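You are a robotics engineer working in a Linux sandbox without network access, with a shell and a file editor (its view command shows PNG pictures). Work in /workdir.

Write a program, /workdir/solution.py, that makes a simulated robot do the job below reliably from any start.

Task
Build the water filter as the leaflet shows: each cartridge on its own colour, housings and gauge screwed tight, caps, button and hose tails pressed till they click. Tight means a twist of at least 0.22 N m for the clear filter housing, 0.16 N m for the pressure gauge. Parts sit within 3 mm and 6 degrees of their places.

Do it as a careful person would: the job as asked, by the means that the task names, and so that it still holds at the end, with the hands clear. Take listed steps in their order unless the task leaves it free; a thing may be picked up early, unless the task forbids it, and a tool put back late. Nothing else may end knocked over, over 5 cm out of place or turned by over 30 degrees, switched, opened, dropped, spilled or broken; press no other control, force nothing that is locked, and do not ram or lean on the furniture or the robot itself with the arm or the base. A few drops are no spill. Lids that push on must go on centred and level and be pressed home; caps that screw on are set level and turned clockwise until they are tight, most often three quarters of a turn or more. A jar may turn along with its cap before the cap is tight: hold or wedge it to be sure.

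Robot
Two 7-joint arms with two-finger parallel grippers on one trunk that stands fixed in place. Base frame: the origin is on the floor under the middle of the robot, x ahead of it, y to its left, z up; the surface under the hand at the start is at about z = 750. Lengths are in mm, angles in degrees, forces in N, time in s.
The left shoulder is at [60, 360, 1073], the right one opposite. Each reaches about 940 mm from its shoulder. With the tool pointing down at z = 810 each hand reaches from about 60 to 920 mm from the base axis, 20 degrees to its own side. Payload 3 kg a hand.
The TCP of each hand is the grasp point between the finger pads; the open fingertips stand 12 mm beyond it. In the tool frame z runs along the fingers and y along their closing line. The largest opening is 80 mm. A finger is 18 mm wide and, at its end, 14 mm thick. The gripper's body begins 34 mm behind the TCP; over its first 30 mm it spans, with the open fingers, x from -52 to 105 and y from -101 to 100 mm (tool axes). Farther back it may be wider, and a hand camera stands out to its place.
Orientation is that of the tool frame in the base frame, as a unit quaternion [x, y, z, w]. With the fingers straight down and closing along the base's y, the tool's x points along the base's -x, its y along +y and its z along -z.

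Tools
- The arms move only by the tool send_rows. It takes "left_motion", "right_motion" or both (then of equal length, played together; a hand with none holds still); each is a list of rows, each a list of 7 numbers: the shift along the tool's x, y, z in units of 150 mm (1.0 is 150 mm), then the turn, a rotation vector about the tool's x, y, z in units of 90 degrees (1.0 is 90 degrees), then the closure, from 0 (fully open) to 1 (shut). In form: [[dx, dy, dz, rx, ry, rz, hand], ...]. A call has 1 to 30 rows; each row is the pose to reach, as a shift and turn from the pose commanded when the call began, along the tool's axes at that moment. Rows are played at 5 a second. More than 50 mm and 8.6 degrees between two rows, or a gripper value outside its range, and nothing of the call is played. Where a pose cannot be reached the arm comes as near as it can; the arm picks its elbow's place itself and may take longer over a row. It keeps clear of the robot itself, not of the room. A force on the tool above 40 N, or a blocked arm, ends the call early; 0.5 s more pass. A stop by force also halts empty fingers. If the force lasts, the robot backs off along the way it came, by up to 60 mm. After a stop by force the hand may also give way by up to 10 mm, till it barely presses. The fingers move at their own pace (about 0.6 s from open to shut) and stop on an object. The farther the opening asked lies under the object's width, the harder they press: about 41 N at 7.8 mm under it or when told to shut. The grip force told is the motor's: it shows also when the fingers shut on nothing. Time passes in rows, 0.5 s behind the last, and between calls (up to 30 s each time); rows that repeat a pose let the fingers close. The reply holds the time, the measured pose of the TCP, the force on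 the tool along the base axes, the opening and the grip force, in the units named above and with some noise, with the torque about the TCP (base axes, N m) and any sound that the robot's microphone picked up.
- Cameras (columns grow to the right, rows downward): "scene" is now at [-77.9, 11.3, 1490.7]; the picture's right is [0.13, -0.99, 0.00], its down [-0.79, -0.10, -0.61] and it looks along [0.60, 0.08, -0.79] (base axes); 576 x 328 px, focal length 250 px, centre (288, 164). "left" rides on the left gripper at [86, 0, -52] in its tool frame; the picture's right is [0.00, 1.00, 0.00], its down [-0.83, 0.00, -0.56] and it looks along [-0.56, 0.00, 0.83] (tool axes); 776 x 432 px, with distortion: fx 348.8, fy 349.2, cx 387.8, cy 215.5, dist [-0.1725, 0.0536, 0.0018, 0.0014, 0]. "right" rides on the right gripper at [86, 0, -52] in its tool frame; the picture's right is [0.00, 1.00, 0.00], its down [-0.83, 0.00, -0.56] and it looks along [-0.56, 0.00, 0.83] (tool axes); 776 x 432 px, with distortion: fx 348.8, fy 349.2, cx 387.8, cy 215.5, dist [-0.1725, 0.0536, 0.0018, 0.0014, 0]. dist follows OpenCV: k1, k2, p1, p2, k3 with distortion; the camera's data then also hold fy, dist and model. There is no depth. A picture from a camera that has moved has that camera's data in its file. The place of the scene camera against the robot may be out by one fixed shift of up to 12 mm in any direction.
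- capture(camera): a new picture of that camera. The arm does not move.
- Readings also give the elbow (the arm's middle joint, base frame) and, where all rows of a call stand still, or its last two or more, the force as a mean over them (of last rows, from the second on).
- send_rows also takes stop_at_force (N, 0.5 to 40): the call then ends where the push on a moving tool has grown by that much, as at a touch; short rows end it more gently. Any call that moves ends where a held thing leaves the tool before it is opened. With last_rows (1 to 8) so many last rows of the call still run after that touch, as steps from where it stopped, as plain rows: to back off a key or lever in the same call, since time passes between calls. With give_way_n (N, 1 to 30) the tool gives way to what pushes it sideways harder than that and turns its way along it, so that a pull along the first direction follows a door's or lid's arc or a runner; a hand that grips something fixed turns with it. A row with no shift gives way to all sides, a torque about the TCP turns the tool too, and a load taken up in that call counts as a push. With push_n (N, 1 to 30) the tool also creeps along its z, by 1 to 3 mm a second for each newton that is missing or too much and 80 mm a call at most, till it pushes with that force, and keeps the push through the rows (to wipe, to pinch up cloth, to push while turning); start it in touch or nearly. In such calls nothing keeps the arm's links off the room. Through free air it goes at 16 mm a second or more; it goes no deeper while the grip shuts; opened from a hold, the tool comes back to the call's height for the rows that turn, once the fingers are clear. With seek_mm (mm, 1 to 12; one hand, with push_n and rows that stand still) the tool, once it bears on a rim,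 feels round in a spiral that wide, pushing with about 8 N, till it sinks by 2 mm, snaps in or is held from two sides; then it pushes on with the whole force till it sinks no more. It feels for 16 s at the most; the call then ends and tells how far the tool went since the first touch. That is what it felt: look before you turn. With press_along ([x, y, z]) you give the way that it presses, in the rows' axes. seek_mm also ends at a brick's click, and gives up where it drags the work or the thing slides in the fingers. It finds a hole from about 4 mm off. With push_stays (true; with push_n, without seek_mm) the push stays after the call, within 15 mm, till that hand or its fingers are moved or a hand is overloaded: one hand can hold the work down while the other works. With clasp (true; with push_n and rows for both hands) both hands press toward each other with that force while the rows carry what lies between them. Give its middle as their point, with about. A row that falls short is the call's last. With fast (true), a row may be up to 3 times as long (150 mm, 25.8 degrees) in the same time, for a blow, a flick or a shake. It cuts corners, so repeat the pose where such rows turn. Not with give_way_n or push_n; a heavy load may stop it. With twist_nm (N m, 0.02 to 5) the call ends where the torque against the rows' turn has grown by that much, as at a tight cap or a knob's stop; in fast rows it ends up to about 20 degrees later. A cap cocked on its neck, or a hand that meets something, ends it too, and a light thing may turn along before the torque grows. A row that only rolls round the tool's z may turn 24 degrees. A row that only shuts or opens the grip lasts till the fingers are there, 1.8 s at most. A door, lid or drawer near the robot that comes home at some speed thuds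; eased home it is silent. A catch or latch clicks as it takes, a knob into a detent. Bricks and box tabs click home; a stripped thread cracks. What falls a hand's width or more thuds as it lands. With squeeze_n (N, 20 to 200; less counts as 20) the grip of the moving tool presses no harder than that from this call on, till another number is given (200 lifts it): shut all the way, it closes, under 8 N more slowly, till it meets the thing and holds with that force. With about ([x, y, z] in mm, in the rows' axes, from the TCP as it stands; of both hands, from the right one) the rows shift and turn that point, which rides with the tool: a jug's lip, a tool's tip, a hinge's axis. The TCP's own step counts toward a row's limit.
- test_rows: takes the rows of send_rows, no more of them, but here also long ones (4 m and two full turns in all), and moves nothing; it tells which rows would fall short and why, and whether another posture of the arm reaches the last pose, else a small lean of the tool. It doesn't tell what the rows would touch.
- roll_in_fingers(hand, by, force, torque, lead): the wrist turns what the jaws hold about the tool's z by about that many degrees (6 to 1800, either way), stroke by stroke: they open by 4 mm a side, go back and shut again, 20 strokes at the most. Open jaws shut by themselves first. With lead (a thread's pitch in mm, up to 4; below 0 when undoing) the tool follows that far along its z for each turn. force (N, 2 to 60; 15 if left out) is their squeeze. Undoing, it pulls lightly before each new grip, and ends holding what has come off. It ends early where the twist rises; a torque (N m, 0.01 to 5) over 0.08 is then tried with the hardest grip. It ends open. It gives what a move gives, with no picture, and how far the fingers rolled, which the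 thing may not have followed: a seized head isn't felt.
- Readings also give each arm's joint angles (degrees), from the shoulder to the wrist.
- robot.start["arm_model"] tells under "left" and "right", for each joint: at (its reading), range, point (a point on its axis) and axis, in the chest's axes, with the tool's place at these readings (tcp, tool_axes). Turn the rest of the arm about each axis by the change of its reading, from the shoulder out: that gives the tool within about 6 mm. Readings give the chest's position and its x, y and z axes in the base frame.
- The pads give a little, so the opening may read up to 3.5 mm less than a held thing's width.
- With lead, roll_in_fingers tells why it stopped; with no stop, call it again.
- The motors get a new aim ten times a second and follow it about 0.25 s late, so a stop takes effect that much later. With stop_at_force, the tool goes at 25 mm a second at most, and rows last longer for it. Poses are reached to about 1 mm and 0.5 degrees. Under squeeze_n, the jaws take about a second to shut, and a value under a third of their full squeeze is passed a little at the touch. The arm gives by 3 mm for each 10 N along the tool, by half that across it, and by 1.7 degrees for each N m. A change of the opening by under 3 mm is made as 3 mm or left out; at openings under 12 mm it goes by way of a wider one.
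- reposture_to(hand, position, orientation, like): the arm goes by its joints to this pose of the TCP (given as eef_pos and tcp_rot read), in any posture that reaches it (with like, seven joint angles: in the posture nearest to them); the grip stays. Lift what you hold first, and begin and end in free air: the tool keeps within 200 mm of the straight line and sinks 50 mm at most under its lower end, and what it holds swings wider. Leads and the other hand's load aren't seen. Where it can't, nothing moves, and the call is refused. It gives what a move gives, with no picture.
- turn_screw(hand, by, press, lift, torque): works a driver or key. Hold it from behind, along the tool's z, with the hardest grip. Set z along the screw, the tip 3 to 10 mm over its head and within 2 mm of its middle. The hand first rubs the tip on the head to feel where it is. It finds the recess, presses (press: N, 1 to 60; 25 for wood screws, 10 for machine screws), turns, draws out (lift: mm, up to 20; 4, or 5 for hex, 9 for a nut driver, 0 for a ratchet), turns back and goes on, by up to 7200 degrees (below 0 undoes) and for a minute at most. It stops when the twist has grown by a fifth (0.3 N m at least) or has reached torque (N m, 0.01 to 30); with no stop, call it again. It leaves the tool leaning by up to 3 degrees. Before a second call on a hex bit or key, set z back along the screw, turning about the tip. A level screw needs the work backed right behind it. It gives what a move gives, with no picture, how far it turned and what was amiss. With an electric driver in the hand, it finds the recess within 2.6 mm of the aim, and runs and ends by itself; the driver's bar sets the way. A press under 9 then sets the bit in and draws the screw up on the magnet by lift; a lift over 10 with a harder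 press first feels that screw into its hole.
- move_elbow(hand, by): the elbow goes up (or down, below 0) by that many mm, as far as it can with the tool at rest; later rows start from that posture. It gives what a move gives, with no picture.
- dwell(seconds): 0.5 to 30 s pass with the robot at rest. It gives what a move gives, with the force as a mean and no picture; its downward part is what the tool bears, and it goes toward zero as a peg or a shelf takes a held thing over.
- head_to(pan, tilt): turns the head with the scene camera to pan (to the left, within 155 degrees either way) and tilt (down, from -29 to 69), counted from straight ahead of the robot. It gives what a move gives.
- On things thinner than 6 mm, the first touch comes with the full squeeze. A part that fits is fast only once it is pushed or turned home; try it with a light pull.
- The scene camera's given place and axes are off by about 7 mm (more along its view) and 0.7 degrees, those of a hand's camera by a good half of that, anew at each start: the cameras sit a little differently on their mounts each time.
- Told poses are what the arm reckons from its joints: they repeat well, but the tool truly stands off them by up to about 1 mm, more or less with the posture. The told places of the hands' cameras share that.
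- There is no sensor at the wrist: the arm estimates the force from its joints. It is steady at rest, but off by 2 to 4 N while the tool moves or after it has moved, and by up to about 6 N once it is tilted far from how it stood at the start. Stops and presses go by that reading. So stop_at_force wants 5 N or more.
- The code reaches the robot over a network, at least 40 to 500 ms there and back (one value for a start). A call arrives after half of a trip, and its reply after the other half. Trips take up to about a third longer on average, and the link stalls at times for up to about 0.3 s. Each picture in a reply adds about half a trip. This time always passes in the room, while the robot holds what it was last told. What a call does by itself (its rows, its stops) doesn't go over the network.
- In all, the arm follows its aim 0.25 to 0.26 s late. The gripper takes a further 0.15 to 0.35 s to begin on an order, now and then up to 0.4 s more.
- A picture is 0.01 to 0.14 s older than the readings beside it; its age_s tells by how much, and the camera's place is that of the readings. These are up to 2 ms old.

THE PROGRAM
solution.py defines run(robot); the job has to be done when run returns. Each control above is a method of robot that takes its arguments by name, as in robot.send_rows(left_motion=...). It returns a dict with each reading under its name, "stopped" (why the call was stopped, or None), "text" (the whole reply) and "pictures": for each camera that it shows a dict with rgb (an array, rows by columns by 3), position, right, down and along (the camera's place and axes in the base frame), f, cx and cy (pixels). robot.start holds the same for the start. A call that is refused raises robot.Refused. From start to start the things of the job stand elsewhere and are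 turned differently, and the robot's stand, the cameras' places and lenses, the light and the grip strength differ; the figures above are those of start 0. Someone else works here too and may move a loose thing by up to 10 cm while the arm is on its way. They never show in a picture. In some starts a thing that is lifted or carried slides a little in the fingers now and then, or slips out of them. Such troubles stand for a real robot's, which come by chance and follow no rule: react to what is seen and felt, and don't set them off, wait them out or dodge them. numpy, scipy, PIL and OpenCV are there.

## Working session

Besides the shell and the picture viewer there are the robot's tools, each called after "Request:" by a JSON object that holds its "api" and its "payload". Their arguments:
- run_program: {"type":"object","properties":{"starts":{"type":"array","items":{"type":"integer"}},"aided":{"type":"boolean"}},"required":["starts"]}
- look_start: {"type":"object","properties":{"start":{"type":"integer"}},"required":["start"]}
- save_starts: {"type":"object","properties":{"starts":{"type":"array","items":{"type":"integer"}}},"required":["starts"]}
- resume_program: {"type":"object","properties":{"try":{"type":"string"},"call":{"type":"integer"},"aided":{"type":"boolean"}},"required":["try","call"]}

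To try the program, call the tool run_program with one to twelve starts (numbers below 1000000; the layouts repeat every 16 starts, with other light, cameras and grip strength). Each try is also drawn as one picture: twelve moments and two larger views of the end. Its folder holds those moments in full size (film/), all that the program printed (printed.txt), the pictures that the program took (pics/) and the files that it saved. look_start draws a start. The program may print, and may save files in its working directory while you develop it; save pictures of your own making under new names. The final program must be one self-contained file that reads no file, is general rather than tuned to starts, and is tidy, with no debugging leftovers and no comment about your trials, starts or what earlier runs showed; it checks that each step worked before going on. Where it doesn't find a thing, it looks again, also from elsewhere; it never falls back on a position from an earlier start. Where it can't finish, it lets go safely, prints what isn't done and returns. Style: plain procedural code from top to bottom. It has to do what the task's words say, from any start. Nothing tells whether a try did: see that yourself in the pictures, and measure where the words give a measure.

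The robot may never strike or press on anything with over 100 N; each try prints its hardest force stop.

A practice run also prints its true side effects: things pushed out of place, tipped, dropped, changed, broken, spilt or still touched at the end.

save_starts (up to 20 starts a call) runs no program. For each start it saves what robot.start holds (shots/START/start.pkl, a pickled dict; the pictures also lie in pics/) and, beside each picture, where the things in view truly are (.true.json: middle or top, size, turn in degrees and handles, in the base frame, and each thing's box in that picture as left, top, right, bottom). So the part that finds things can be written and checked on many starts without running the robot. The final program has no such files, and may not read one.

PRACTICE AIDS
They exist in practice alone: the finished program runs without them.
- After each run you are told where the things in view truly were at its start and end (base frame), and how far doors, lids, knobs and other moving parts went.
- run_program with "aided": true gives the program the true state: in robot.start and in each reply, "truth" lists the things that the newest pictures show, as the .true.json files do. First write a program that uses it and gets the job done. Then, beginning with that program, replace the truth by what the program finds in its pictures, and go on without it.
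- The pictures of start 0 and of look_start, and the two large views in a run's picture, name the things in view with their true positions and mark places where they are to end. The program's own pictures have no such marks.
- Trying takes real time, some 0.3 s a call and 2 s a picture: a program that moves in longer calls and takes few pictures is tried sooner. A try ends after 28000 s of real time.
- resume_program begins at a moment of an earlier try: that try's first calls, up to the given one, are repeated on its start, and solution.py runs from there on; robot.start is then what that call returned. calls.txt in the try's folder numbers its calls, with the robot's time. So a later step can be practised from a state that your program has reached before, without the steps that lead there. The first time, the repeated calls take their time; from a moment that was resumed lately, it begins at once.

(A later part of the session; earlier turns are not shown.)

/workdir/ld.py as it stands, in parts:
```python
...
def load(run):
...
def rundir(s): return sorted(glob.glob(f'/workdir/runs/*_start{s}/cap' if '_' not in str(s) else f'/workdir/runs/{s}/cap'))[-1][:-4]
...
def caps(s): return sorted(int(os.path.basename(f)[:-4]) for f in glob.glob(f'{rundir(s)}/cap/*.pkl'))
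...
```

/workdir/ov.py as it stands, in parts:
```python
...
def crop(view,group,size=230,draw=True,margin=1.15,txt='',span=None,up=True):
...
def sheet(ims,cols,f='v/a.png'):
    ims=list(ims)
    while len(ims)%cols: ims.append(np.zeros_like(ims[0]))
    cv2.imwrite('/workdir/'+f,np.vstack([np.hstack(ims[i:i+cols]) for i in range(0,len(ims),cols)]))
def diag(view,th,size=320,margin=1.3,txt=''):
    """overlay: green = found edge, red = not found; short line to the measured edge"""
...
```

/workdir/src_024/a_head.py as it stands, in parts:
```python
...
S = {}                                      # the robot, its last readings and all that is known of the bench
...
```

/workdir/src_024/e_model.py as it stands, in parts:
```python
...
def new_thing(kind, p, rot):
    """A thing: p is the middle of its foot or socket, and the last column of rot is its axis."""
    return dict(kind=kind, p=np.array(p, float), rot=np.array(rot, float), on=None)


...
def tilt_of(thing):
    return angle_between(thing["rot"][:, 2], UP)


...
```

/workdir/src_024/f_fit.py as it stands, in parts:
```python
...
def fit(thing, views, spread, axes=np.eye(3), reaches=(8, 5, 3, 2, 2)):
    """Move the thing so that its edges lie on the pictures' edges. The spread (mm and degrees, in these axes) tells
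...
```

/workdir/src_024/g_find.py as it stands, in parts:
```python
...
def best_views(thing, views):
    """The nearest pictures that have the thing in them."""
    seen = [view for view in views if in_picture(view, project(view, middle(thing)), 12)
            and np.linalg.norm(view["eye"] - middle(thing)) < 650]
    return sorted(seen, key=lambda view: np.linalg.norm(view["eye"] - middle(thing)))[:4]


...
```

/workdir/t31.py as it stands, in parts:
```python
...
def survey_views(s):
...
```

```bash
cd /workdir; cat lg.sh rep.sh; cat t33.py; cat ld.py; ls runs | tail -14; ./lg.sh 201 1 135 200 | grep -v "^  fit\|capture" | head -120
```

```text
#!/bin/bash
# lg.sh run from to : log lines between call numbers, shortened
f=$(ls /workdir/runs/*_start$1/log.txt | tail -1)
awk -v a=$2 -v b=$3 '/^#/{n=substr($1,2)+0} n>=a&&n<=b' $f | grep -v "capture\|fit pin" | sed -E 's/ rt=[0-9]+//; s/, /,/g; s/ q3=-?[0-9]+//; s/ sen / /' | cut -c1-${4:-190}
#!/bin/bash
# rep.sh RUN : troubles etc. of a batch
for d in /workdir/runs/$1_start*; do k=${d##*start}; echo "== $k (L$((k%16))) $(grep -h ^END $d/log.txt) $(tail -1 $d/printed.txt | cut -c1-100)"
grep -h "^TROUBLE\|CRASH\|^PLAN.*finish" $d/log.txt | cut -c1-150; grep -h "^STOCK" $d/log.txt | grep -o "MISSING {.\+}" | sort | uniq -c
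grep -h "^stroke" $d/log.txt | grep "snug True" | awk '{printf "%s %s %s; ", substr($2,1,1),$6,$13}'; echo "staged $(grep -c STAGE $d/log.txt)"; grep "40 N\|heard: thud\|crack\|out of reach" $d/log.txt | sed -E 's/ rt=[0-9]+//; s/, /,/g; s/F\[.*q7=-?[0-9]+//' | cut -c1-130; done
# redo first survey offline for runs, compare with truth
from t31 import *
def one(s):
    V,T=survey_views(s); t0=time.process_time()
    S['things']=[];S['lost']=set();S['step']=None
    take_stock(V,BENCH)
    out=[]
    for t in S['things']:
        if t['kind']=='pin': continue
        c=[u for u in T if NM[t['kind']] in u['name']]
        m=t['p']+t['rot'][:,2]*{"base":33,"gauge":14.5}.get(t['kind'],height_of(t['kind'])/2)
        u=min(c,key=lambda u:np.linalg.norm(m-u['centre'])) if c else None
        e=np.linalg.norm(m-u['centre']) if u else -1
        if e>3 or e<0 or t['score']<0.4 or (t['kind']!='base' and min(abs(tilt_of(t)-(u.get('tilt') or 0)),abs(180-tilt_of(t)-(u.get('tilt') or 0)))>6): out.append(f"{t['kind']} e{e:.0f} s{t['score']:.2f} t{tilt_of(t):.0f}/{u and u.get('tilt')}")
    print(s,'missing',missing(),out,f'cpu {time.process_time()-t0:.0f}',flush=True)
if __name__=='__main__': pmap(one,sys.argv[1:])
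import os;os.environ['OMP_NUM_THREADS']=os.environ['OPENBLAS_NUM_THREADS']='1'
import pickle,time,sys,glob
exec(''.join(open(f).read() for f in sorted(glob.glob('/workdir/src/[a-y]_*.py'))))
cv2.setNumThreads(0);np.set_printoptions(precision=2,suppress=True,linewidth=170)
def say(*a): print(*[round(x,2) if isinstance(x,float) else x for x in a])
MOUNT=(np.array([86.4,0,-52.1]),np.array([[0,1,0],[-.827,0,-.5622],[-.5622,0,.827]]).T)
def load(run):
    d=pickle.load(open(glob.glob(f'/workdir/runs/{run}')[-1]+'/pics.pkl','rb'))
    st=d['start']
    S.clear()
    S.update(reading=st,aim={},gap={h:80. for h in HANDS},chest=np.array(st['chest position']),arms={h:{k:np.array(v) for k,v in st['arm_model'][h].items()} for h in HANDS},fix={},gain={},things=[],leaflet=[],lost=set(),failed=[],mount={h:MOUNT for h in HANDS})
    for h in HANDS: S['arms'][h]['axis']=unit(S['arms'][h]['axis'])
    V=[];T={}
    for e in d['pics']:
        S['reading']=e['r']
        v=make_view(e['pic'],e['cam'] if e['cam']!='scene' else None);v['n']=e['n'];v['r']=e['r'];V.append(v)
        for t in e['truth'] or []: T[(t['name'],tuple(t['centre']))]=t
    return V,list(T.values()),d
import os
def survey_of(run,V): return [v for v in V if v['hand'] and v['gap']>70][:10 if run[:3]=='006' else 14]
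def loadc(run):
    V,T,d=load(run);f='/workdir/v/fix_'+run.replace('*','')+'.pkl'
    if os.path.exists(f): S['fix'],S['pts']=pickle.load(open(f,'rb'))
    else:
        S['pts']=calibrate(survey_of(run,V));pickle.dump((S['fix'],S['pts']),open(f,'wb'))
    for v in V:
        if v['hand']: correct(v,S['fix'][v['hand']])
    return V,T,d
KN={'blue':'base','red':'ring','white':'white','black':'black','orange':'orange','brass':'tail','yellow':'button','pressure':'gauge','green':'cap','clear':'housing'}
def truth_things(T):
    out=[]
    for t in T:
        k=KN.get(t['name'].split()[0])
        if k is None or not any(w in t['name'] for w in('filter','seal','cartr','tail','button','gauge','end cap')) or 'board' in t['name']: continue
        h=66 if k=='base' else height_of(k)
        th=new_thing(k,np.array(t['centre'])-[0,0,h/2],turn(UP,t['yaw']+(90 if k=='base' else 0)-0));th['t']=t
        if k=='base': th['rot']=turn(UP,t['yaw'])
        out.append(th)
    return out
exec(open('/workdir/ov.py').read())

NEW=[f'017_start{n}' for n in (96,97,98,100,102,103,109,111)]
OLD=[f'006_start{n}' for n in range(48,64)]
def loadt(run):
    V,T,d=loadc(run);S['things'],S['gain']=pickle.load(open(f'/workdir/v/things_{run}.pkl','rb'));find_leaflet(S['pts']);return V,T,d
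def tilt(t): return angle_between(t['rot'][:,2],UP)
def true_of(g,TT):
    c=[t for t in TT if t['kind']==g['kind']]
    return min(c,key=lambda t:np.linalg.norm(np.array(t['t']['centre'])-middle(g)))['t'] if c else None
def pmap(f,L):
    import multiprocessing as mp
    with mp.Pool(2) as p: return p.map(f,L,1)

def rundir(s): return sorted(glob.glob(f'/workdir/runs/*_start{s}/cap' if '_' not in str(s) else f'/workdir/runs/{s}/cap'))[-1][:-4]
def capture(s,n,state=True):
    """view of capture n of start s, with S as it was then"""
    d=pickle.load(open(f'{rundir(s)}/cap/{n}.pkl','rb'))
    if state: S.update(d['S']); S.update(aim={},busy=d['cam'],clicked=False,spot=None);S['lost']=S.get('lost') or set();S['failed']=S.get('failed') or []
    keep=S.get('reading'); S['reading']=d['r']
    d['pic']['rgb']=cv2.imdecode(d['pic']['rgb'],1)
    v=make_view(d['pic'],d['cam']);v['n']=n;v['truth']=d['truth'] or [];v['r']=d['r']
    if not state and keep: S['reading']=keep
    return v
def caps(s): return sorted(int(os.path.basename(f)[:-4]) for f in glob.glob(f'{rundir(s)}/cap/*.pkl'))
def nearest(kind,p): return min(things_of(kind),key=lambda t:np.linalg.norm(middle(t)-p))
def true_near(v,thing):
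    nm={"base": "filter base", "ring": "sealing ring", "white": "white sed", "black": "black carbon", "orange": "orange resin", "tail": "hose tail", "button": "button", "gauge": "gauge", "cap": "end cap", "housing": "housing"}[thing['kind']]
    c=[t for t in v['truth'] if nm in t['name']]
    return min(c,key=lambda t:np.linalg.norm(middle(thing)-t['centre'])) if c else None
note_fit=note_stock=note_height=note_plan=note_trouble=lambda *a:None
023_start181
023_start191
024_start192
024_start193
024_start194
024_start196
024_start197
024_start199
024_start201
024_start202
024_start203
024_start204
024_start206
024_start207
#1 t=4.3  R18 [299.2 -519.6 1119.7] F[1.3 1.2 -0.5] T0.06 o80.1 q7=-10 
#2 rep t=6.1  R0 [300.0 -519.4 1119.8] F[-0.9 1.6 -0.1] T0.03 o80.1 q7=-33 
#3 t=9.2  L12 [564.6 85.8 1056.5] F[0.3 0.2 -1.6] T-0.14 o80.1 q7=54 
#5 t=13.0  L14 [605.7 416.3 1059.2] F[-1.1 -0.3 -0.3] T-0.07 o80.1 q7=4 
#7 t=16.2  L11 [410.6 489.8 1058.4] F[0.3 -0.2 0.2] T0.1 o80.1 q7=-14 
#9 t=20.8  L18 [388.2 182.1 1040.5] F[-0.1 0.2 0.0] T-0.16 o80.1 q7=83 
#11 t=25.9  L21 [477.4 117.7 1027.4] F[-2.4 -0.8 -0.1] T-0.03 o80.1 q7=8 
#13 t=29.3  L12 [380.6 159.0 1036.2] F[-0.1 -0.1 -0.7] T0.04 o80.1 q7=-37 
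#15 t=32.9  L13 [540.6 366.7 1039.5] F[-0.8 -0.6 0.8] T-0.12 o80.1 q7=-77 
#17 t=36.5  L13 [331.3 561.3 1047.3] F[-0.2 -0.9 -0.3] T-0.23 o80.1 q7=-63 
#19 t=40.2  L14 [300.5 519.9 1120.1] F[-0.5 -1.5 -0.3] T-0.07 o80.1 q7=-29 
#20 t=44.9  R18 [564.3 -87.2 1058.5] F[-1.2 1.5 0.5] T0.18 o80.1 q7=59 
#22 t=48.6  R14 [603.5 -417.0 1059.2] F[-0.2 0.1 -1.1] T0.05 o80.1 q7=8 
#24 t=51.9  R11 [408.9 -490.1 1059.1] F[-1.2 0.6 -0.4] T0.0 o80.1 q7=-21 
#26 t=56.4  R18 [387.6 -181.2 1040.5] F[-1.5 0.6 0.4] T0.02 o80.1 q7=67 
#28 t=62.0  R23 [477.1 -119.4 1027.6] F[-1.4 0.7 0.0] T0.13 o80.1 q7=13 
#30 t=65.8  R14 [381.2 -159.8 1036.6] F[-0.4 1.8 -0.1] T0.01 o80.1 q7=-49 
#32 t=69.4  R13 [542.1 -367.8 1038.7] F[-1.7 2.2 -0.2] T0.02 o80.1 q7=-82 
#34 t=73.0  R13 [331.6 -563.0 1048.2] F[-1.3 1.2 -0.4] T0.17 o80.1 q7=-75 
STOCK base[530 110 790]t0s0.76; ring[398 -200 772]t0s0.84; ring[490 -201 772]t0s0.82; ring[583 -201 772]t0s0.79; cap[335 -53 760]t22s0.81; cap[609 -89 764]t0s0.71; cap[432 -62 764]t0s0.69; orange[422 
PLAN #35 t=73.0 button>button: right end white [398.0,203.0,810.0] tilt 0 cost 4 STAGE
#36 t=109.3  R25 [398.0 203.3 909.2] F[0.5 0.0 0.0] T0.09 o47.1 q7=18 
#38 t=113.5 stop_=7 R16 [397.4 203.0 848.8] F[-0.3 0.6 0.5] T-0.01 o47.1 q7=16 
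#39 t=115.2 squee=200 R1 [397.4 203.0 848.9] F[-0.4 0.7 0.4] T0.0 o31.7 q7=16 
#41 t=117.4 stop_=7 R5 [397.5 202.8 868.8] F[-2.2 0.9 -2.8] T0.01 o31.7 q7=17 
#42 t=122.8  R22 [385.1 54.6 875.2] F[-0.2 1.9 0.6] T0.14 o31.7 q7=-6 
#43 t=125.9 stop_=7 R12 [384.7 55.2 849.8] F[-1.5 0.2 0.2] T0.01 o31.7 q7=-9 
#44 t=127.1  R2 [384.8 55.1 849.9] F[-1.7 0.2 0.8] T0.01 o43.6 q7=-9 
#45 t=128.9 stop_=7 R6 [384.8 54.7 875.6] F[0.5 -0.3 0.2] T0.04 o43.6 q7=-6 
#46 t=130.2  R3 [385.1 54.8 909.9] F[0.3 2.1 -1.8] T0.02 o43.6 q7=-3 
PLAN #46 t=130.2 button>button: right end button [352.0,175.0,765.0] tilt 0 cost 4 mount
#47 t=135.6  R21 [352.1 175.1 835.3] F[-0.9 1.1 0.4] T0.02 o33.7 q7=-26 
#49 t=139.8 stop_=7 R16 [351.7 176.0 776.0] F[0.4 0.5 1.6] T0.07 o33.7 q7=-28 
#50 t=141.5 squee=200 R1 [351.6 176.1 775.6] F[0.1 1.2 0.5] T-0.02 o18.9 q7=-28 
#52 t=143.4 stop_=7 R5 [351.1 176.5 795.5] F[-0.3 1.2 -2.1] T0.13 o18.9 q7=-28 
#53 t=148.9  R23 [488.4 68.8 847.8] F[-2.1 1.7 -0.6] T-0.1 o18.9 q7=-30 
#55 t=151.9 stop_=7 R9 [488.2 69.1 820.2] F[-0.9 1.5 1.0] T-0.07 o18.9 q7=-31 
#57 t=154.9 stop_=7 R10 [487.9 69.0 811.6] F[-1.6 0.4 -0.6] T0.03 o18.9 q7=-31 STOP row 9 (right hand): F changed by as much as was asked; cp now lies on the row's line,as far along as the tool
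#58 t=156.7 stop_=7 R6 [487.5 69.0 806.5] F[-2.7 -2.7 1.5] T0.0 o18.9 q7=-31 
  height button 31.43 aside [-0.3,-0.3,0.0] clicked False
#59 t=158.4 push_=9 R5 [487.7 68.9 806.2] F[-3.8 -2.4 7.7] T-0.01 o18.9 q7=-31 
  height button 31.13 aside [-0.1,-0.4,0.0] clicked False
#60 t=160.0 push_=15 R5 [487.3 68.8 805.1] F[-9.2 -6.3 15.3] T0.01 o18.9 q7=-31  heard: snap
  height button 30.03 aside [-0.5,-0.5,0.0] clicked True
#61 t=161.4  R2 [488.2 69.9 805.2] F[-0.3 0.8 0.4] T-0.03 o30.8 q7=-31 
#62 t=163.5 stop_=7 R7 [488.0 70.4 831.5] F[-1.0 1.8 -0.7] T-0.01 o30.8 q7=-30 
#63 t=164.8  R3 [487.7 70.0 866.1] F[0.4 1.5 -1.2] T0.06 o30.8 q7=-28 
PLAN #63 t=164.8 tail>in: left end housing [495.0,288.0,833.0] tilt 0 cost 1 STAGE
#64 t=171.7  R24 [298.7 -521.0 1118.7] F[0.0 1.6 -0.6] T0.08 o30.8 q7=-42 
#65 t=175.7  L14 [494.2 288.2 969.2] F[0.1 0.4 -0.3] T-0.17 o51.9 q7=6 
#67 t=179.9 stop_=7 L16 [495.1 288.2 908.5] F[-0.1 -0.3 0.4] T-0.06 o51.9 q7=8 
#68 t=181.8 squee=200 L1 [495.3 288.2 908.7] F[-0.1 -0.4 0.4] T-0.05 o37.0 q7=8 
#70 t=183.7 stop_=7 L5 [495.1 287.9 928.3] F[0.0 0.1 -1.8] T-0.16 o37.0 q7=6 
#71 t=188.7  L19 [489.7 564.5 927.3] F[-0.3 0.6 -0.8] T-0.1 o37.0 q7=-25 
#72 t=191.8 stop_=7 L12 [489.5 564.8 902.1] F[0.0 0.1 -0.9] T-0.16 o37.0 q7=-26 
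#73 t=193.2  L2 [489.5 564.8 902.2] F[0.1 0.1 0.0] T-0.17 o48.8 q7=-26 
#74 t=195.2 stop_=7 L7 [489.7 565.0 928.3] F[0.1 1.2 0.2] T-0.13 o48.8 q7=-26 
#75 t=196.5  L3 [489.4 564.8 961.8] F[0.0 -0.5 0.4] T0.04 o48.8 q7=-26 
PLAN #75 t=196.5 tail>in: left other tail [389.0,-41.0,765.0] tilt 97 cost 58 STAGE
#76 t=203.5  L23 [400.8 -41.3 832.8] F[0.1 0.3 -1.0] T-0.14 o35.9 q7=41 
#78 t=207.7 stop_=7 L16 [401.5 -41.0 772.3] F[0.2 0.2 0.4] T0.05 o35.9 q7=42 
#79 t=208.9 squee=200 L1 [401.5 -41.0 772.5] F[0.3 0.2 0.7] T0.02 o21.1 q7=42 
#81 t=210.9 stop_=7 L5 [401.3 -40.5 792.7] F[-0.4 0.9 0.0] T-0.14 o21.1 q7=40 
#82 t=215.9  L14 [387.1 -121.5 798.7] F[0.3 0.6 -0.4] T-0.15 o21.1 q7=-6 
#83 t=218.7 stop_=7 L11 [386.9 -122.0 773.8] F[0.3 0.6 -0.2] T-0.06 o21.1 q7=-4 
#84 t=220.1  L2 [387.1 -121.8 773.8] F[0.4 0.8 -0.3] T0.09 o33.2 q7=-5 
#85 t=222.0 stop_=7 L6 [386.9 -122.1 799.8] F[-0.1 0.5 -1.2] T-0.04 o33.2 q7=-6 
#86 t=223.2  L3 [386.8 -121.6 834.0] F[0.5 1.3 -0.3] T-0.23 o33.2 q7=-8 
PLAN #86 t=223.2 tail>in: right side tail [385.0,-110.0,766.0] tilt 103 cost 9 mount
#87 t=229.6  L25 [299.5 519.5 1119.9] F[0.1 -0.3 0.3] T-0.28 o33.2 q7=-31 
#88 t=234.8  R22 [386.5 -119.2 832.5] F[-0.8 1.0 -0.3] T0.12 o30.8 q7=-47 
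PLAN #89 t=234.8 tail>in: right side tail [382.0,-110.0,766.0] tilt 103 cost 8 mount
#90 t=238.5  R9 [386.5 -118.3 832.6] F[1.5 1.1 -0.8] T0.07 o30.8 q7=-68 
#92 t=242.6 stop_=7 R16 [386.0 -118.5 773.1] F[0.0 0.6 0.5] T0.04 o30.8 q7=-52 
#93 t=243.9 squee=200 R1 [386.0 -118.5 773.0] F[0.2 0.6 0.4] T0.05 o16.9 q7=-52 
#95 t=245.9 stop_=7 R5 [386.0 -119.2 792.3] F[-0.1 0.7 -1.6] T-0.13 o16.9 q7=-57 
#96 t=253.0  R30 [468.2 -15.0 949.8] F[-0.2 1.4 2.4] T-0.03 o16.9 q7=-134 
#97 t=255.1  R7 [481.0 0.2 960.0] F[0.6 0.7 1.8] T0.0 o16.9 q7=-204 
#98 t=260.4  L21 [415.0 24.7 1044.7] F[-0.2 0.3 0.1] T-0.14 o26.2 q7=-67 
#100 t=262.8  L7 [482.1 4.8 1044.3] F[-1.0 0.2 -0.2] T0.0 o26.2 q7=-66 
#102 t=267.2 stop_=7 L15 [482.4 5.1 985.4] F[0.3 0.5 0.9] T-0.04 o26.2 q7=-61 
#103 t=268.4 squee=200 L1 [482.4 4.9 985.4] F[1.1 0.2 0.9] T-0.12 o9.5 q7=-61 
#104 t=269.7 squee=200 R1 [480.8 0.2 960.0] F[-0.4 1.9 3.3] T-0.08 o33.0 q7=-204 
#105 t=271.7  R7 [449.2 -102.6 937.8] F[0.5 2.2 2.3] T0.03 o33.0 q7=-184 
#107 t=278.8  R30 [300.5 -520.3 1120.9] F[0.2 1.6 0.4] T0.09 o33.0 q7=9 
#108 t=279.6  R1 [300.3 -520.3 1120.9] F[0.1 1.7 2.6] T0.01 o33.0 q7=10 
#109 rep t=285.6  R0 [299.7 -519.8 1119.7] F[0.2 -0.6 0.3] T-0.03 o33.0 q7=-33 
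#110 t=289.5  L15 [487.6 217.1 860.9] F[-0.5 0.3 0.8] T-0.16 o9.5 q7=-69 
#112 t=292.5 stop_=7 L9 [487.7 216.0 834.5] F[-0.4 0.0 0.4] T-0.16 o9.5 q7=-65 
#114 t=295.1 stop_=7 L10 [487.5 216.9 828.6] F[-0.5 -0.1 0.8] T-0.03 o9.5 q7=-64 STOP row 7 (left hand): F changed by as much as was asked; cp now lies on the row's line,as far along as the tool 
#115 t=296.5 stop_=7 L7 [487.1 216.0 828.8] F[-0.4 0.1 0.6] T-0.16 o9.5 q7=-65 STOP row 4 (left hand): F changed by as much as was asked; cp now lies on the row's line,as far along as the tool 
  height tail 39.75 aside [-0.2,-0.1,0.0] clicked False
#116 t=299.1 push_=9 seek_=4 L5 [487.1 216.2 821.4] F[-0.5 0.5 3.2] T-0.11 o9.5 q7=-64 STOP row 5 (left hand): it sank and bears again,or is held from two sides; cp is now the measured one the left to
  height tail 32.35 aside [-0.0,0.0,0.0] clicked False
#117 t=300.7 push_=9 L5 [487.5 216.2 820.9] F[-1.8 1.5 8.9] T-0.06 o9.5 q7=-64 
  height tail 31.85 aside [0.4,0.1,-0.0] clicked False
#118 t=302.4 push_=15 L5 [487.6 216.2 820.5] F[-3.9 2.3 14.5] T-0.05 o9.5 q7=-64 
  height tail 31.45 aside [0.6,0.0,-0.0] clicked False
#119 t=304.1  L2 [487.2 216.3 821.6] F[-0.4 0.1 0.2] T-0.04 o18.5 q7=-64 
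#120 t=305.1  L2 [487.1 217.6 821.7] F[-0.6 0.4 0.2] T-0.04 o18.5 q7=-65 
#121 t=306.4 squee=200 L1 [487.1 217.5 821.8] F[-0.7 0.3 0.2] T-0.04 o9.2 q7=-65 
#122 t=308.1 push_=15 L5 [487.8 216.7 821.5] F[-2.7 2.2 14.9] T-0.06 o9.2 q7=-65 
  height tail 31.2 aside [1.1,-0.7,-0.0] clicked False
#123 t=309.7 push_=22 L5 [487.9 216.5 821.4] F[-4.7 3.3 20.2] T-0.05 o9.5 q7=-65 
  height tail 31.1 aside [1.2,-0.9,-0.0] clicked False
#124 t=311.4 push_=27 L5 [487.2 216.8 820.3] F[-7.7 2.7 25.6] T-0.03 o9.5 q7=-65  heard: snap
  height tail 30.0 aside [0.6,-0.7,-0.0] clicked True
#125 t=312.6  L2 [486.3 216.6 820.2] F[-0.4 0.4 0.0] T-0.13 o21.6 q7=-65 
#126 t=314.7 stop_=7 L7 [486.8 217.2 846.8] F[-0.1 -0.1 -0.6] T-0.13 o21.6 q7=-67 
#127 t=315.9  L3 [486.6 217.0 880.6] F[0.2 -0.5 -0.5] T-0.18 o21.6 q7=-70 
PLAN #127 t=315.9 tail>out: right other gauge [372.0,264.0,768.0] tilt 96 cost 55 STAGE
#128 t=321.6  L20 [301.1 520.0 1121.1] F[-0.5 -0.1 0.5] T-0.19 o21.6 q7=-32 
#129 t=328.0  R29 [346.5 288.1 933.3] F[0.5 1.1 -1.0] T-0.05 o51.9 q7=-42  right hand out of reach,approached as far as the arm can: row 26 (row 26: the arm would meet the other arm; short by 26.0 mm 
#130 t=329.4  R5 [346.3 287.1 1013.3] F[0.7 1.6 -1.0] T-0.19 o51.9 q7=-46  right hand out of reach,approached as far as the arm can: row 4 (row 4: the arm would meet the other arm; short by 5.0 mm and
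#131 t=330.2  R2 [346.3 287.2 1014.6] F[-0.4 1.8 -0.8] T-0.07 o51.9 q7=-46  right hand out of reach,approached as far as the arm can: row 1 (row 1: the arm would meet the other arm; short by 13.0 mm a
#132 t=331.1  R1 [346.2 288.4 1009.0] F[0.1 0.8 -1.2] T-0.09 o51.9 q7=-46 
#133 rep t=333.3  R0 [347.4 287.8 1010.0] F[-0.1 0.5 -1.8] T-0.01 o51.9 q7=-57 
#134 t=338.2  R13 [347.1 288.0 828.2] F[-0.1 2.7 0.3] T-0.14 o51.9 q7=-35 
```

```bash
cd /workdir; cat src/d_cam.py; cat ov.py; cat t31.py; cat pm2.py
```

```text
# ---------------------------------------------------------------- cameras

def make_view(picture, hand=None):
    """A picture with its camera. For a hand camera the tool's pose at the moment of the picture is kept."""
    view = dict(hand=hand, rgb=picture["rgb"], smooth=cv2.GaussianBlur(picture["rgb"].astype(np.float32), (0, 0), 0.7),
                told=np.array(picture["position"], float),
                told_axes=Rotation.from_matrix(np.array([picture[k] for k in ("right", "down", "along")]).T).as_matrix(),
                focal=np.array([picture["f"], picture.get("fy", picture["f"])]),
                centre=np.array([picture["cx"], picture["cy"]]) - 0.5,
                dist=np.array(picture.get("dist", np.zeros(5)), float))
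    if hand:
        place, axes = S["mount"][hand]
        view["tool_axes"] = view["told_axes"] @ axes.T
        view["tcp"] = view["told"] - view["tool_axes"] @ place
        view["gap"] = float(reading(hand, "opening"))
    return correct(view, S["fix"].get(hand, np.zeros(6)))


def correct(view, fix):
    """Shift (mm) and turn (degrees) the camera from its told place, in its own axes."""
    view["eye"] = view["told"] + view["told_axes"] @ fix[:3]
    view["axes"] = view["told_axes"] @ from_rotvec(fix[3:])
    return view


def project(view, points):
    """Pixels of points (..., 3); what is behind the camera or far aside gets a place outside the picture."""
    c = (points - view["eye"]) @ view["axes"]
    z = np.maximum(c[..., 2], 1e-3)
    x, y = np.clip(c[..., 0] / z, -3, 3), np.clip(c[..., 1] / z, -3, 3)
    k1, k2, p1, p2, _ = view["dist"]
    r2 = x * x + y * y
    bend = 1 + k1 * r2 + k2 * r2 * r2
    return np.stack([x * bend + 2 * p1 * x * y + p2 * (r2 + 2 * x * x),
                     y * bend + p1 * (r2 + 2 * y * y) + 2 * p2 * x * y], -1) * view["focal"] + view["centre"]


def in_picture(view, px, border=4):
    return ((px > border) & (px < np.array(view["rgb"].shape[1::-1]) - 1 - border)).all(-1)


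def camera_rays(view, pixels):
    k = np.array([[view["focal"][0], 0, view["centre"][0]], [0, view["focal"][1], view["centre"][1]], [0, 0, 1]])
    flat = cv2.undistortPointsIter(np.array(pixels, float).reshape(-1, 1, 2), k, view["dist"], None, None,
                                   (cv2.TERM_CRITERIA_COUNT, 25, 0))[:, 0]
    return unit(np.hstack([flat, np.ones((len(flat), 1))]))


def meet(eye_a, ray_a, eye_b, ray_b):
    """For pairs of rays: their miss as an angle, and the point where they come closest."""
    normal, span = np.cross(ray_a, ray_b), eye_b - eye_a
    size = np.maximum((normal * normal).sum(-1), 1e-9)
    far_a, far_b = (np.cross(span, ray_b) * normal).sum(-1) / size, (np.cross(span, ray_a) * normal).sum(-1) / size
    miss = (span * normal).sum(-1) / np.sqrt(size) / np.maximum(np.hypot(far_a, far_b), 50)
    return miss, (eye_a + ray_a * far_a[:, None] + eye_b + ray_b * far_b[:, None]) / 2


def matched_rays(views):
    """Features seen in two pictures: the numbers of the pictures and the rays in the cameras' axes."""
    sift, found = cv2.SIFT_create(1500, contrastThreshold=0.012, enable_precise_upscale=True), []
    for view in views:
        keys, looks = sift.detectAndCompute(cv2.cvtColor(view["rgb"], cv2.COLOR_RGB2GRAY), None)
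        keep = [i for i, key in enumerate(keys) if key.size < 14]
        found.append((camera_rays(view, [keys[i].pt for i in keep]), looks[keep]))
    pairs = []
    for i, a in enumerate(views):
        for j, b in enumerate(views[:i]):
            if np.linalg.norm(a["eye"] - b["eye"]) < 40:
                continue
            best = cv2.BFMatcher().knnMatch(found[i][1], found[j][1], k=2)
            good = np.array([(m.queryIdx, m.trainIdx) for m, n in best if m.distance < 0.75 * n.distance], int).reshape(-1, 2)
            ray_a, ray_b = found[i][0][good[:, 0]], found[j][0][good[:, 1]]
            miss, points = meet(a["eye"], ray_a @ a["axes"].T, b["eye"], ray_b @ b["axes"].T)
            keep = (np.abs(miss) < 0.035) & (points[:, 2] > 700) & (points[:, 2] < np.minimum(a["eye"], b["eye"])[2] - 90)
            keep &= ((ray_a @ a["axes"].T) * (ray_b @ b["axes"].T)).sum(1) < 0.99
            pairs += [(i, j, *ra, *rb) for ra, rb in zip(ray_a[keep], ray_b[keep])]
    pairs = np.array(pairs).reshape(-1, 8)
    return pairs[:, 0].astype(int), pairs[:, 1].astype(int), pairs[:, 2:5], pairs[:, 5:]


def sample(image, pixels):
    pixels = np.asarray(pixels, np.float32)
    flat = pixels.reshape(-1, 2)
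    flat = np.pad(flat, ((0, -len(flat) % 512 or 512 * (len(flat) == 0)), (0, 0))).reshape(-1, 512, 2)
    values = cv2.remap(image, flat, None, cv2.INTER_LINEAR, borderMode=cv2.BORDER_REPLICATE)
    return values.reshape((-1,) + image.shape[2:])[:pixels.size // 2].reshape(pixels.shape[:-1] + image.shape[2:])


def edge_pixels(view, edges):
    """Pixels and outward normals of edge points, each given as (point, step along the edge, step outward)."""
    px = project(view, edges)
    normal = unit(px[:, 1] - px[:, 0])[:, ::-1] * [1, -1]
    return px[:, 0], normal * np.sign(((px[:, 2] - px[:, 0]) * normal).sum(1))[:, None]


def pad_edges(view):
    """The four edges of each black finger pad that the hand's own camera sees well."""
    along, edges = np.linspace(0, 1, 8)[:, None], []
    for side in (-1, 1):
        for a, b, out in (((8.34, 9.41, -3.6), (8.34, 9.41, 7.9), (0, 1, 0)), ((6.3, 8.06, -5.56), (-6.3, 8.06, -5.56), (0, 1, 0)),
                          ((8.34, 2.5, 9.94), (8.34, 7.9, 9.94), (0, 0, 1)), ((-8.34, 1.5, -5.56), (-8.34, 6.6, -5.56), (-1, 0, 0))):
            p = np.array(a) * (1 - along) + np.array(b) * along + [0, view["gap"] / 2, 0]
            edges.append(np.stack([p, p + 0.02 * (np.array(b) - a), p + 0.3 * np.array(out)], 1) * [1, side, 1])
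    return edge_pixels(view, view["tcp"] + np.concatenate(edges) @ view["tool_axes"].T)


def find_pads(views):
    """Where the pads' edges are in the mean of one hand's pictures, in which all but the fingers is blurred."""
    grey = cv2.GaussianBlur(np.mean([view["rgb"].mean(2) for view in views], 0).astype(np.float32) + 1, (0, 0), 1)
    shifts = np.stack(np.meshgrid(np.arange(-45, 46.0), np.arange(-45, 46.0)), -1).reshape(-1, 1, 2)
    steps, found = np.arange(-7, 7.01, 0.25), []
    for px, normal in zip(*(np.split(a, 2) for a in pad_edges(views[0]))):
        bright = lambda out: np.log(sample(grey, px + shifts + out * normal))
        px = px + shifts[(np.minimum(bright(2.5) - bright(-2.5), 0.7) - 0.5 * bright(-4)).mean(1).argmax()]
        profile = sample(grey, px[:, None] + normal[:, None] * steps[:, None])
        found.append(px + normal * peak_centre(profile[:, 4:] - profile[:, :-4], steps[2:-2])[:, None])
    return np.concatenate(found)


def peak_centre(strength, steps, best=None):
    """For each row, the middle of its highest (or the given) peak."""
    best = strength.argmax(1) if best is None else best
    weight = np.maximum(strength - 0.6 * strength[np.arange(len(best)), best, None], 0) + 1e-9
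    weight = weight * (np.abs(steps - steps[best, None]) < 2.1)
    return (weight * steps).sum(1) / weight.sum(1)


def calibrate(views):
    """Find how the hand cameras really sit, from features seen in several pictures and from the finger pads."""
    i, j, ray_a, ray_b = matched_rays(views)
    told, axes = np.array([v["told"] for v in views]), np.array([v["told_axes"] for v in views])
    hand_of = np.array([HANDS.index(v["hand"]) for v in views])
    own = [[v for v in views if v["hand"] == hand] for hand in HANDS]
    pads = [find_pads(group) for group in own]

    def misses(x):
        fixes = x[:12].reshape(2, 6)[hand_of] + x[12:].reshape(-1, 6)
        eyes, turned = told + np.einsum("nij,nj->ni", axes, fixes[:, :3]), axes @ from_rotvec(fixes[:, 3:])
        miss, points = meet(eyes[i], np.einsum("nij,nj->ni", turned[i], ray_a), eyes[j], np.einsum("nij,nj->ni", turned[j], ray_b))
        rows = [350 * miss]
        for group, found, fix in zip(own, pads, x[:12].reshape(2, 6)):
            px, normal = pad_edges(correct(group[0], fix))
            rows.append(((found - px) * normal).sum(1))
        return np.concatenate(rows), points

    spread = np.r_[np.tile([3, 3, 4, 0.3, 0.3, 0.3], 2), np.tile([0.3, 0.3, 0.3, 0.03, 0.03, 0.03], len(views))]
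    x = np.zeros(len(spread))
    for n, scale in enumerate((15, 10, 6, 4, 3, 2, 1.5, 1, 0.7, 0.7, 0.7, 0.7)):
        miss, points = misses(x)
        if n % 4 == 0:
            jac = np.stack([(misses(x + 0.05 * e)[0] - miss) / 0.05 for e in np.eye(len(x))], 1)
        weight = 1 / (scale ** 2 + miss ** 2)
        x -= np.linalg.solve(jac.T @ (jac * weight[:, None]) + np.diag(spread ** -2), jac.T @ (weight * miss) + x / spread ** 2)
    for group, hand, fix in zip(own, HANDS, x[:12].reshape(2, 6)):
        S["fix"][hand] = fix
        for view in group:
            correct(view, fix)
    return points[np.abs(miss[:len(i)]) < 0.7]

# overlay helper: crops round things with the model's visible edges
def crop(view,group,size=230,draw=True,margin=1.15,txt='',span=None,up=True):
    th=group[0];c=middle(th);far=np.linalg.norm(c-view['eye'])
    r=span or (150 if th['kind']=='base' else np.hypot(height_of(th['kind'])/2,max(t[2] for t in SHAPES[th['kind']])))*margin
    # re-projected virtual pinhole camera looking straight at the thing
    z=unit(c-view['eye']); x=np.cross(z,UP) if abs(z[2])<.995 else view['axes'][:,0]; A=frame(z,x)
    g=(np.arange(size)-size/2+.5)/size*2*r; X,Y=np.meshgrid(g,g)
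    P=c+X[...,None]*A[:,0]+Y[...,None]*A[:,1]
    px=project(view,P).astype(np.float32)
    im=cv2.remap(view['rgb'],px,None,cv2.INTER_CUBIC)
    im=(255*(im/255.)**.75).astype(np.uint8)[...,::-1].copy()
    if draw:
        try:
            pts,nor,col,sh=outline(view,th,others(th,view))
            q=(pts-view['eye'])@A; uv=q[:,:2]/q[:,2:]*far/(2*r)*size+size/2-.5
            for u,k in zip(uv,sh): cv2.circle(im,(int(u[0]*16),int(u[1]*16)),12,(255,255,0) if k else (255,0,255),-1,cv2.LINE_AA,4)
        except Exception as e: print(e)
    cv2.putText(im,txt or f"{th['kind']} {far:.0f}",(2,11),0,.38,(0,255,255),1)
    return im
def sheet(ims,cols,f='v/a.png'):
    ims=list(ims)
    while len(ims)%cols: ims.append(np.zeros_like(ims[0]))
    cv2.imwrite('/workdir/'+f,np.vstack([np.hstack(ims[i:i+cols]) for i in range(0,len(ims),cols)]))
def diag(view,th,size=320,margin=1.3,txt=''):
    """overlay: green = found edge, red = not found; short line to the measured edge"""
    im=crop(view,[th],size,draw=False,margin=margin,txt=txt or f"{th['kind']} {th.get('score',0):.2f}/{th.get('evidence',0):.0f}")
    c=middle(th);far=np.linalg.norm(c-view['eye']);r=150 if th['kind']=='base' else np.hypot(height_of(th['kind'])/2,max(t[2] for t in SHAPES[th['kind']]))*margin
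    z=unit(c-view['eye']); x=np.cross(z,UP) if abs(z[2])<.995 else view['axes'][:,0]; A=frame(z,x)
    pts,nor,col,sh=outline(view,th,others(th,view))
    if not len(pts): return im
    out,scale,worth=measure(view,pts,nor,col,sh,2)
    def uv(P): q=(P-view['eye'])@A; return q[:,:2]/q[:,2:]*far/(2*r)*size+size/2-.5
    for a,b,w,k in zip(uv(pts),uv(pts+nor*out[:,None]),worth,sh):
        w=min(w*1.3,1);colr=(255*int(k),int(255*w),int(255*(1-w)))
        cv2.circle(im,(int(a[0]*16),int(a[1]*16)),22,colr,-1,cv2.LINE_AA,4);cv2.line(im,(int(a[0]*16),int(a[1]*16)),(int(b[0]*16),int(b[1]*16)),colr,1,cv2.LINE_AA,4)
    return im
# t31.py start.. : redo the first survey offline
from ld import *
def survey_views(s):
    log=open(rundir(s)+'/log.txt').read().split('STOCK')[0]
    ns=[int(l[1:].split()[0]) for l in log.split('\n') if 'capture' in l]
    capture(s,[n for n in caps(s) if n>ns[-1]][0]); keep=dict(S)
    V=[capture(s,n,False) for n in ns]
    T={}
    for v in V:
        for t in v['truth']: T[(t['name'],tuple(np.round(np.array(t['centre'])/8)))]=t
    return V,list(T.values())
NM={"base": "filter base", "ring": "sealing ring", "white": "white sed", "black": "black carbon", "orange": "orange resin", "tail": "hose tail", "button": "button", "gauge": "gauge", "cap": "end cap", "housing": "housing"}
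if __name__=='__main__':
    s=sys.argv[1];V,T=survey_views(s)
    S['things']=[t for t in S['things'] if t['kind']!='housing']
    find(V,BENCH,'housing',3)
    for t in S['tried']: print(middle(t).round(),round(tilt_of(t)),round(t['score'],2),round(t['evidence']),[v['n'] for v in best_views(t,V)])
    print([(t['centre'],t['yaw'],t.get('tilt')) for t in T if 'housing' in t['name']])
    t=max([t for t in S['tried'] if np.linalg.norm(middle(t)[:2]-[322,340])<60],key=lambda t:t['evidence'])
    sheet([crop(v,[t]) for v in best_views(t,V)],2)
# pm2.py cols scale start:n start:n ... -> v/a.png montage of whole captures
from ld import *
cols,sc=int(sys.argv[1]),float(sys.argv[2]);ims=[]
for a in sys.argv[3:]:
    s,ns=a.split(':')
    for n in ns.split(','):
        n=min(caps(s),key=lambda c:abs(c-int(n)));v=capture(s,n);im=(255*(v['rgb']/255.)**.8).astype(np.uint8)[...,::-1]
        im=cv2.resize(im,None,fx=sc,fy=sc,interpolation=cv2.INTER_AREA if sc<1 else cv2.INTER_CUBIC);cv2.putText(im,f'{s} {n}',(2,12),0,.45,(0,255,255),1);ims.append(im)
sheet(ims,cols)
```

```bash
cd /workdir; cat > t42.py <<'E'
# trace of true gauge positions over the captures
from ld import *
s=sys.argv[1];name=sys.argv[2];last=None
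for n in caps(s):
    d=pickle.load(open(f'{rundir(s)}/cap/{n}.pkl','rb'))
    c=[(t['centre'],t.get('tilt')) for t in d['truth'] or [] if name in t['name']]
    if c and c!=last: print(n,c); last=c
    if n>int(sys.argv[3]): break
E
python3 t42.py 201 gauge 160; grep -m2 ^STOCK runs/024_start201/log.txt
```

```text
4 [([377.0, 111.0, 772.0], 0)]
48 [([308.0, 75.0, 764.0], 180)]
STOCK base[530 110 790]t0s0.76; ring[398 -200 772]t0s0.84; ring[490 -201 772]t0s0.82; ring[583 -201 772]t0s0.79; cap[335 -53 760]t22s0.81; cap[609 -89 764]t0s0.71; cap[432 -62 764]t0s0.69; orange[422 277 810]t0s0.85; black[616 292 810]t0s0.74; housing[495 288 833]t0s0.58; housing[621 390 785]t89s0.57; housing[402 400 785]t91s0.52; white[398 203 810]t0s0.81; button[352 175 765]t0s0.70; gauge[372 264 768]t96s0.48; tail[389 -41 765]t97s0.54; tail[382 242 774]t10s0.49 MISSING {}
STOCK base[530 110 790]t0s0.73; ring[398 -200 772]t0s0.84; ring[490 -201 772]t0s0.82; ring[583 -201 772]t0s0.79; cap[335 -53 760]t22s0.81; cap[609 -89 764]t0s0.71; cap[432 -62 764]t0s0.69; orange[422 277 810]t0s0.90; black[616 292 810]t0s0.74; housing[489 565 825]t0s0.43; housing[621 390 785]t89s0.57; housing[401 399 786]t91s0.58; white[384 56 810]t0s0.51; gauge[309 75 767]t176s0.62; tail[377 248 766]t99s0.62 MISSING {}
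```

```bash
cd /workdir; cat > t43.py <<'E'
# far views of the gauge at its true pose, with diag overlays
from t31 import *
ims=[]
for s in sys.argv[1:]:
    V,T=survey_views(s)
    t=[u for u in T if 'gauge' in u['name']][0]
    S['things']=[x for x in S['things'] if x['kind']!='gauge']
    g=new_thing('gauge',np.array(t['centre'])-[0,0,14.5],np.eye(3))
    own=best_views(g,V)
    fit(g,own,(1,1,.1,.05,.05,.05),reaches=(3,2,2))
    print(s,t['centre'],t.get('tilt'),'upright',round(g['score'],2),round(g['evidence']),g['p'],[round(np.linalg.norm(v['eye']-g['p'])) for v in own])
    for v in own: ims+= [crop(v,[g],size=200,draw=False,margin=1.5),diag(v,g,size=200,margin=1.5)]
    h=dict(g);fit(h,own,(8,8,5,15,15,15),reaches=(9,7,5,3,2));print('   free',round(h['score'],2),round(h['evidence']),h['p'],round(tilt_of(h)))
sheet(ims,8)
E
python3 t43.py 196 201 203 204
```

```text
196 [351.0, 78.0, 772.0] 0 upright 0.21 7 [350.51  79.02 757.5 ] [355, 362, 368, 415]
   free 0.23 8 [349.19  76.81 758.58] 6
201 [377.0, 111.0, 772.0] 0 upright 0.28 9 [377.77 110.97 757.51] [352, 352, 355, 439]
   free 0.32 15 [375.59 110.1  757.77] 6
203 [411.0, 37.0, 772.0] 0 upright 0.3 25 [411.35  37.86 757.51] [364, 392, 392, 436]
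   free 0.3 23 [412.41  37.93 758.24] 3
204 [332.0, -220.0, 764.0] 0 upright 0.27 9 [ 333.8  -220.59  749.5 ] [343, 378, 384, 444]
   free 0.37 12 [ 330.   -222.88  754.27] 11
```

View /workdir/v/a.png

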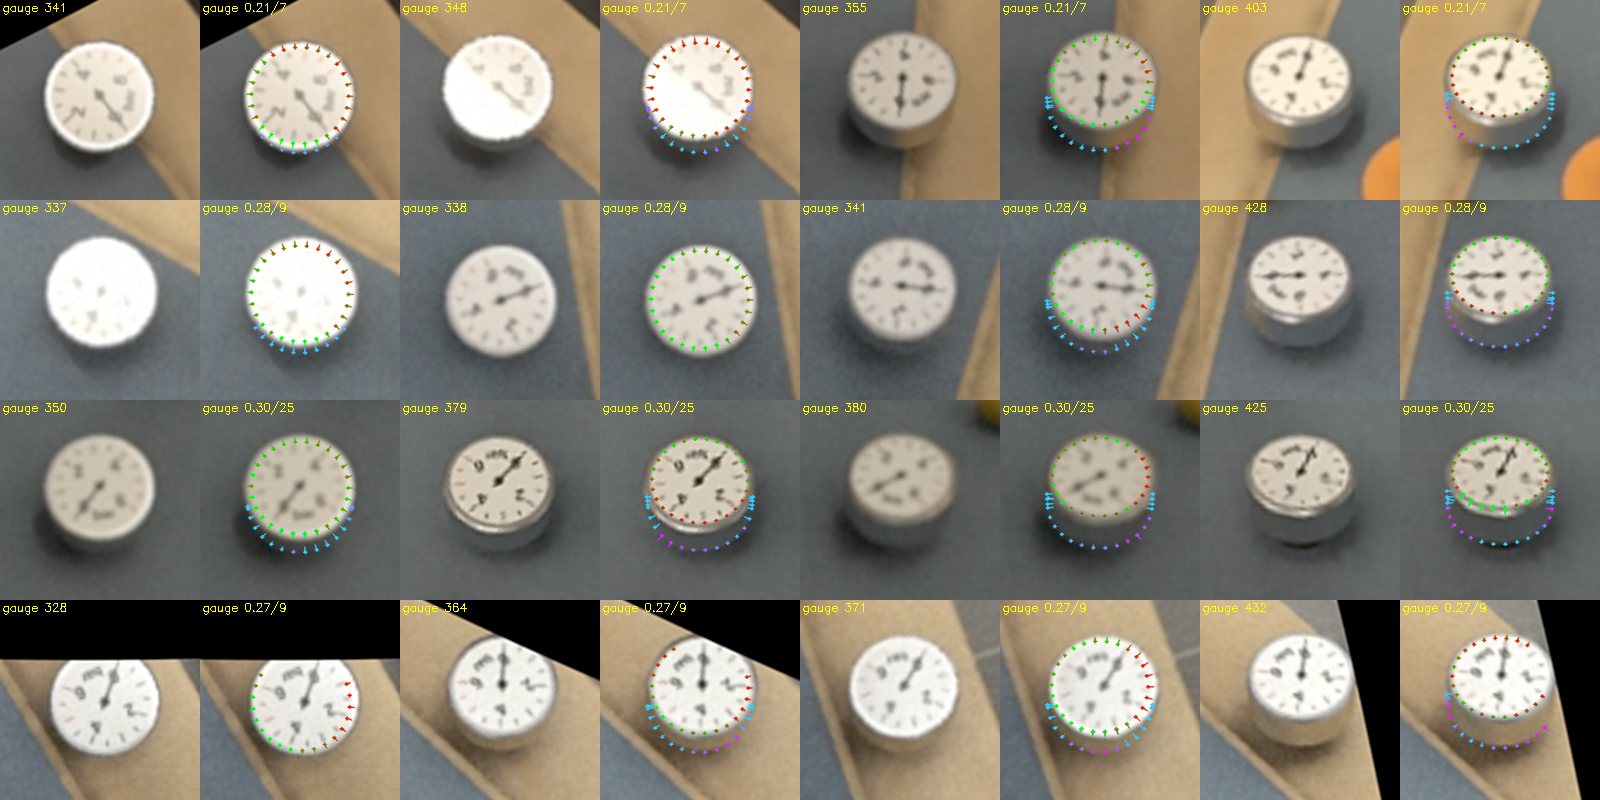

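```bash
cd /workdir; grep -n '"gauge": \[("' src_021/e_model.py src_020/e_model.py; cat t36.py; ls -d runs/0{20,21,22,23,24}_*; ls runs/017_start96 runs/006_start48
```

```text
src_021/e_model.py:11:    "gauge": [("steel", 0, 18.4, 12.5, 27.8), ("white", 0, 18.2, 27.8, 28.1), ("brass", 0, 10.5, 0, 12.5)],
src_020/e_model.py:11:    "gauge": [("steel", 0, 18.4, 12.5, 27.8), ("white", 0, 18.2, 27.8, 28.1), ("brass", 0, 10.5, 0, 12.5)],
from ld import *
import copy
L=pickle.load(open('v/gauge_caps.pkl','rb'))
D=[]
for i,(run,n,_) in enumerate(L):
    if i in (21,22,23,24,27): continue
    v=capture(run,n); g=things_of('gauge')[0]; t=true_near(v,g)
    D.append((v,copy.deepcopy({k:S[k] for k in ('things','gain')}),t))
def ev(shape):
    SHAPES['gauge']=shape; R=[]
    for v,st,t in D:
        S.update(copy.deepcopy(st)); g=things_of('gauge')[0]
        if not t.get('tilt'):
            g['rot']=np.eye(3); g['p']=np.array(t['centre'])+[1,-1,-14.5]
        fit(g,[v],(4,4,1,6,6,6),reaches=(12,8,5,3,2))
        m=g['p']+g['rot'][:,2]*14.5-t['centre']
        R.append((g['score'],g['evidence'],abs(tilt_of(g)-(t.get('tilt') or 0)),np.linalg.norm(m[:2]),m[2]))
    R=np.array(R); return R
def one(a):
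    r,z,z0,z1,rb=a
    R=ev([("steel",0,rb,z0,z1),("white",0,r,z1,z),("brass",0,10.5,0,z0)] if z-z1<0.99 else [("steel",0,rb,z0,z1),("steel",0,r+.2,z1,z-.3),("white",0,r,z-.3,z),("brass",0,10.5,0,z0)])
    print(a,'mean',R.mean(0),'min score',R[:,0].min().round(2),'max tilt',R[:,2].max().round(1),flush=True)
if __name__=='__main__':
    pmap(one,[(18.2,28.1,12.5,27.8,18.4)]+[(r,z,z0,z1,18.5) for r in (16.2,16.6) for z,z1 in ((29,28.2),(29,27.2),(28.5,27.6),(29.5,28.6)) for z0 in (12.5,14)])
runs/020_start160
runs/020_start163
runs/020_start166
runs/020_start167
runs/020_start168
runs/020_start169
runs/021_start176
runs/021_start177
runs/021_start178
runs/021_start180
runs/021_start181
runs/021_start185
runs/021_start186
runs/021_start187
runs/021_start188
runs/021_start189
runs/021_start190
runs/021_start191
runs/022_start176
runs/022_start181
runs/022_start191
runs/023_start166
runs/023_start177
runs/023_start181
runs/023_start191
runs/024_start192
runs/024_start193
runs/024_start194
runs/024_start196
runs/024_start197
runs/024_start199
runs/024_start201
runs/024_start202
runs/024_start203
runs/024_start204
runs/024_start206
runs/024_start207
runs/006_start48:
calls.txt
film
film.png
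log.txt
pics
pics.pkl
printed.txt
solution.py

runs/017_start96:
calls.txt
film
film.png
log.txt
pics
pics.pkl
printed.txt
solution.py
```

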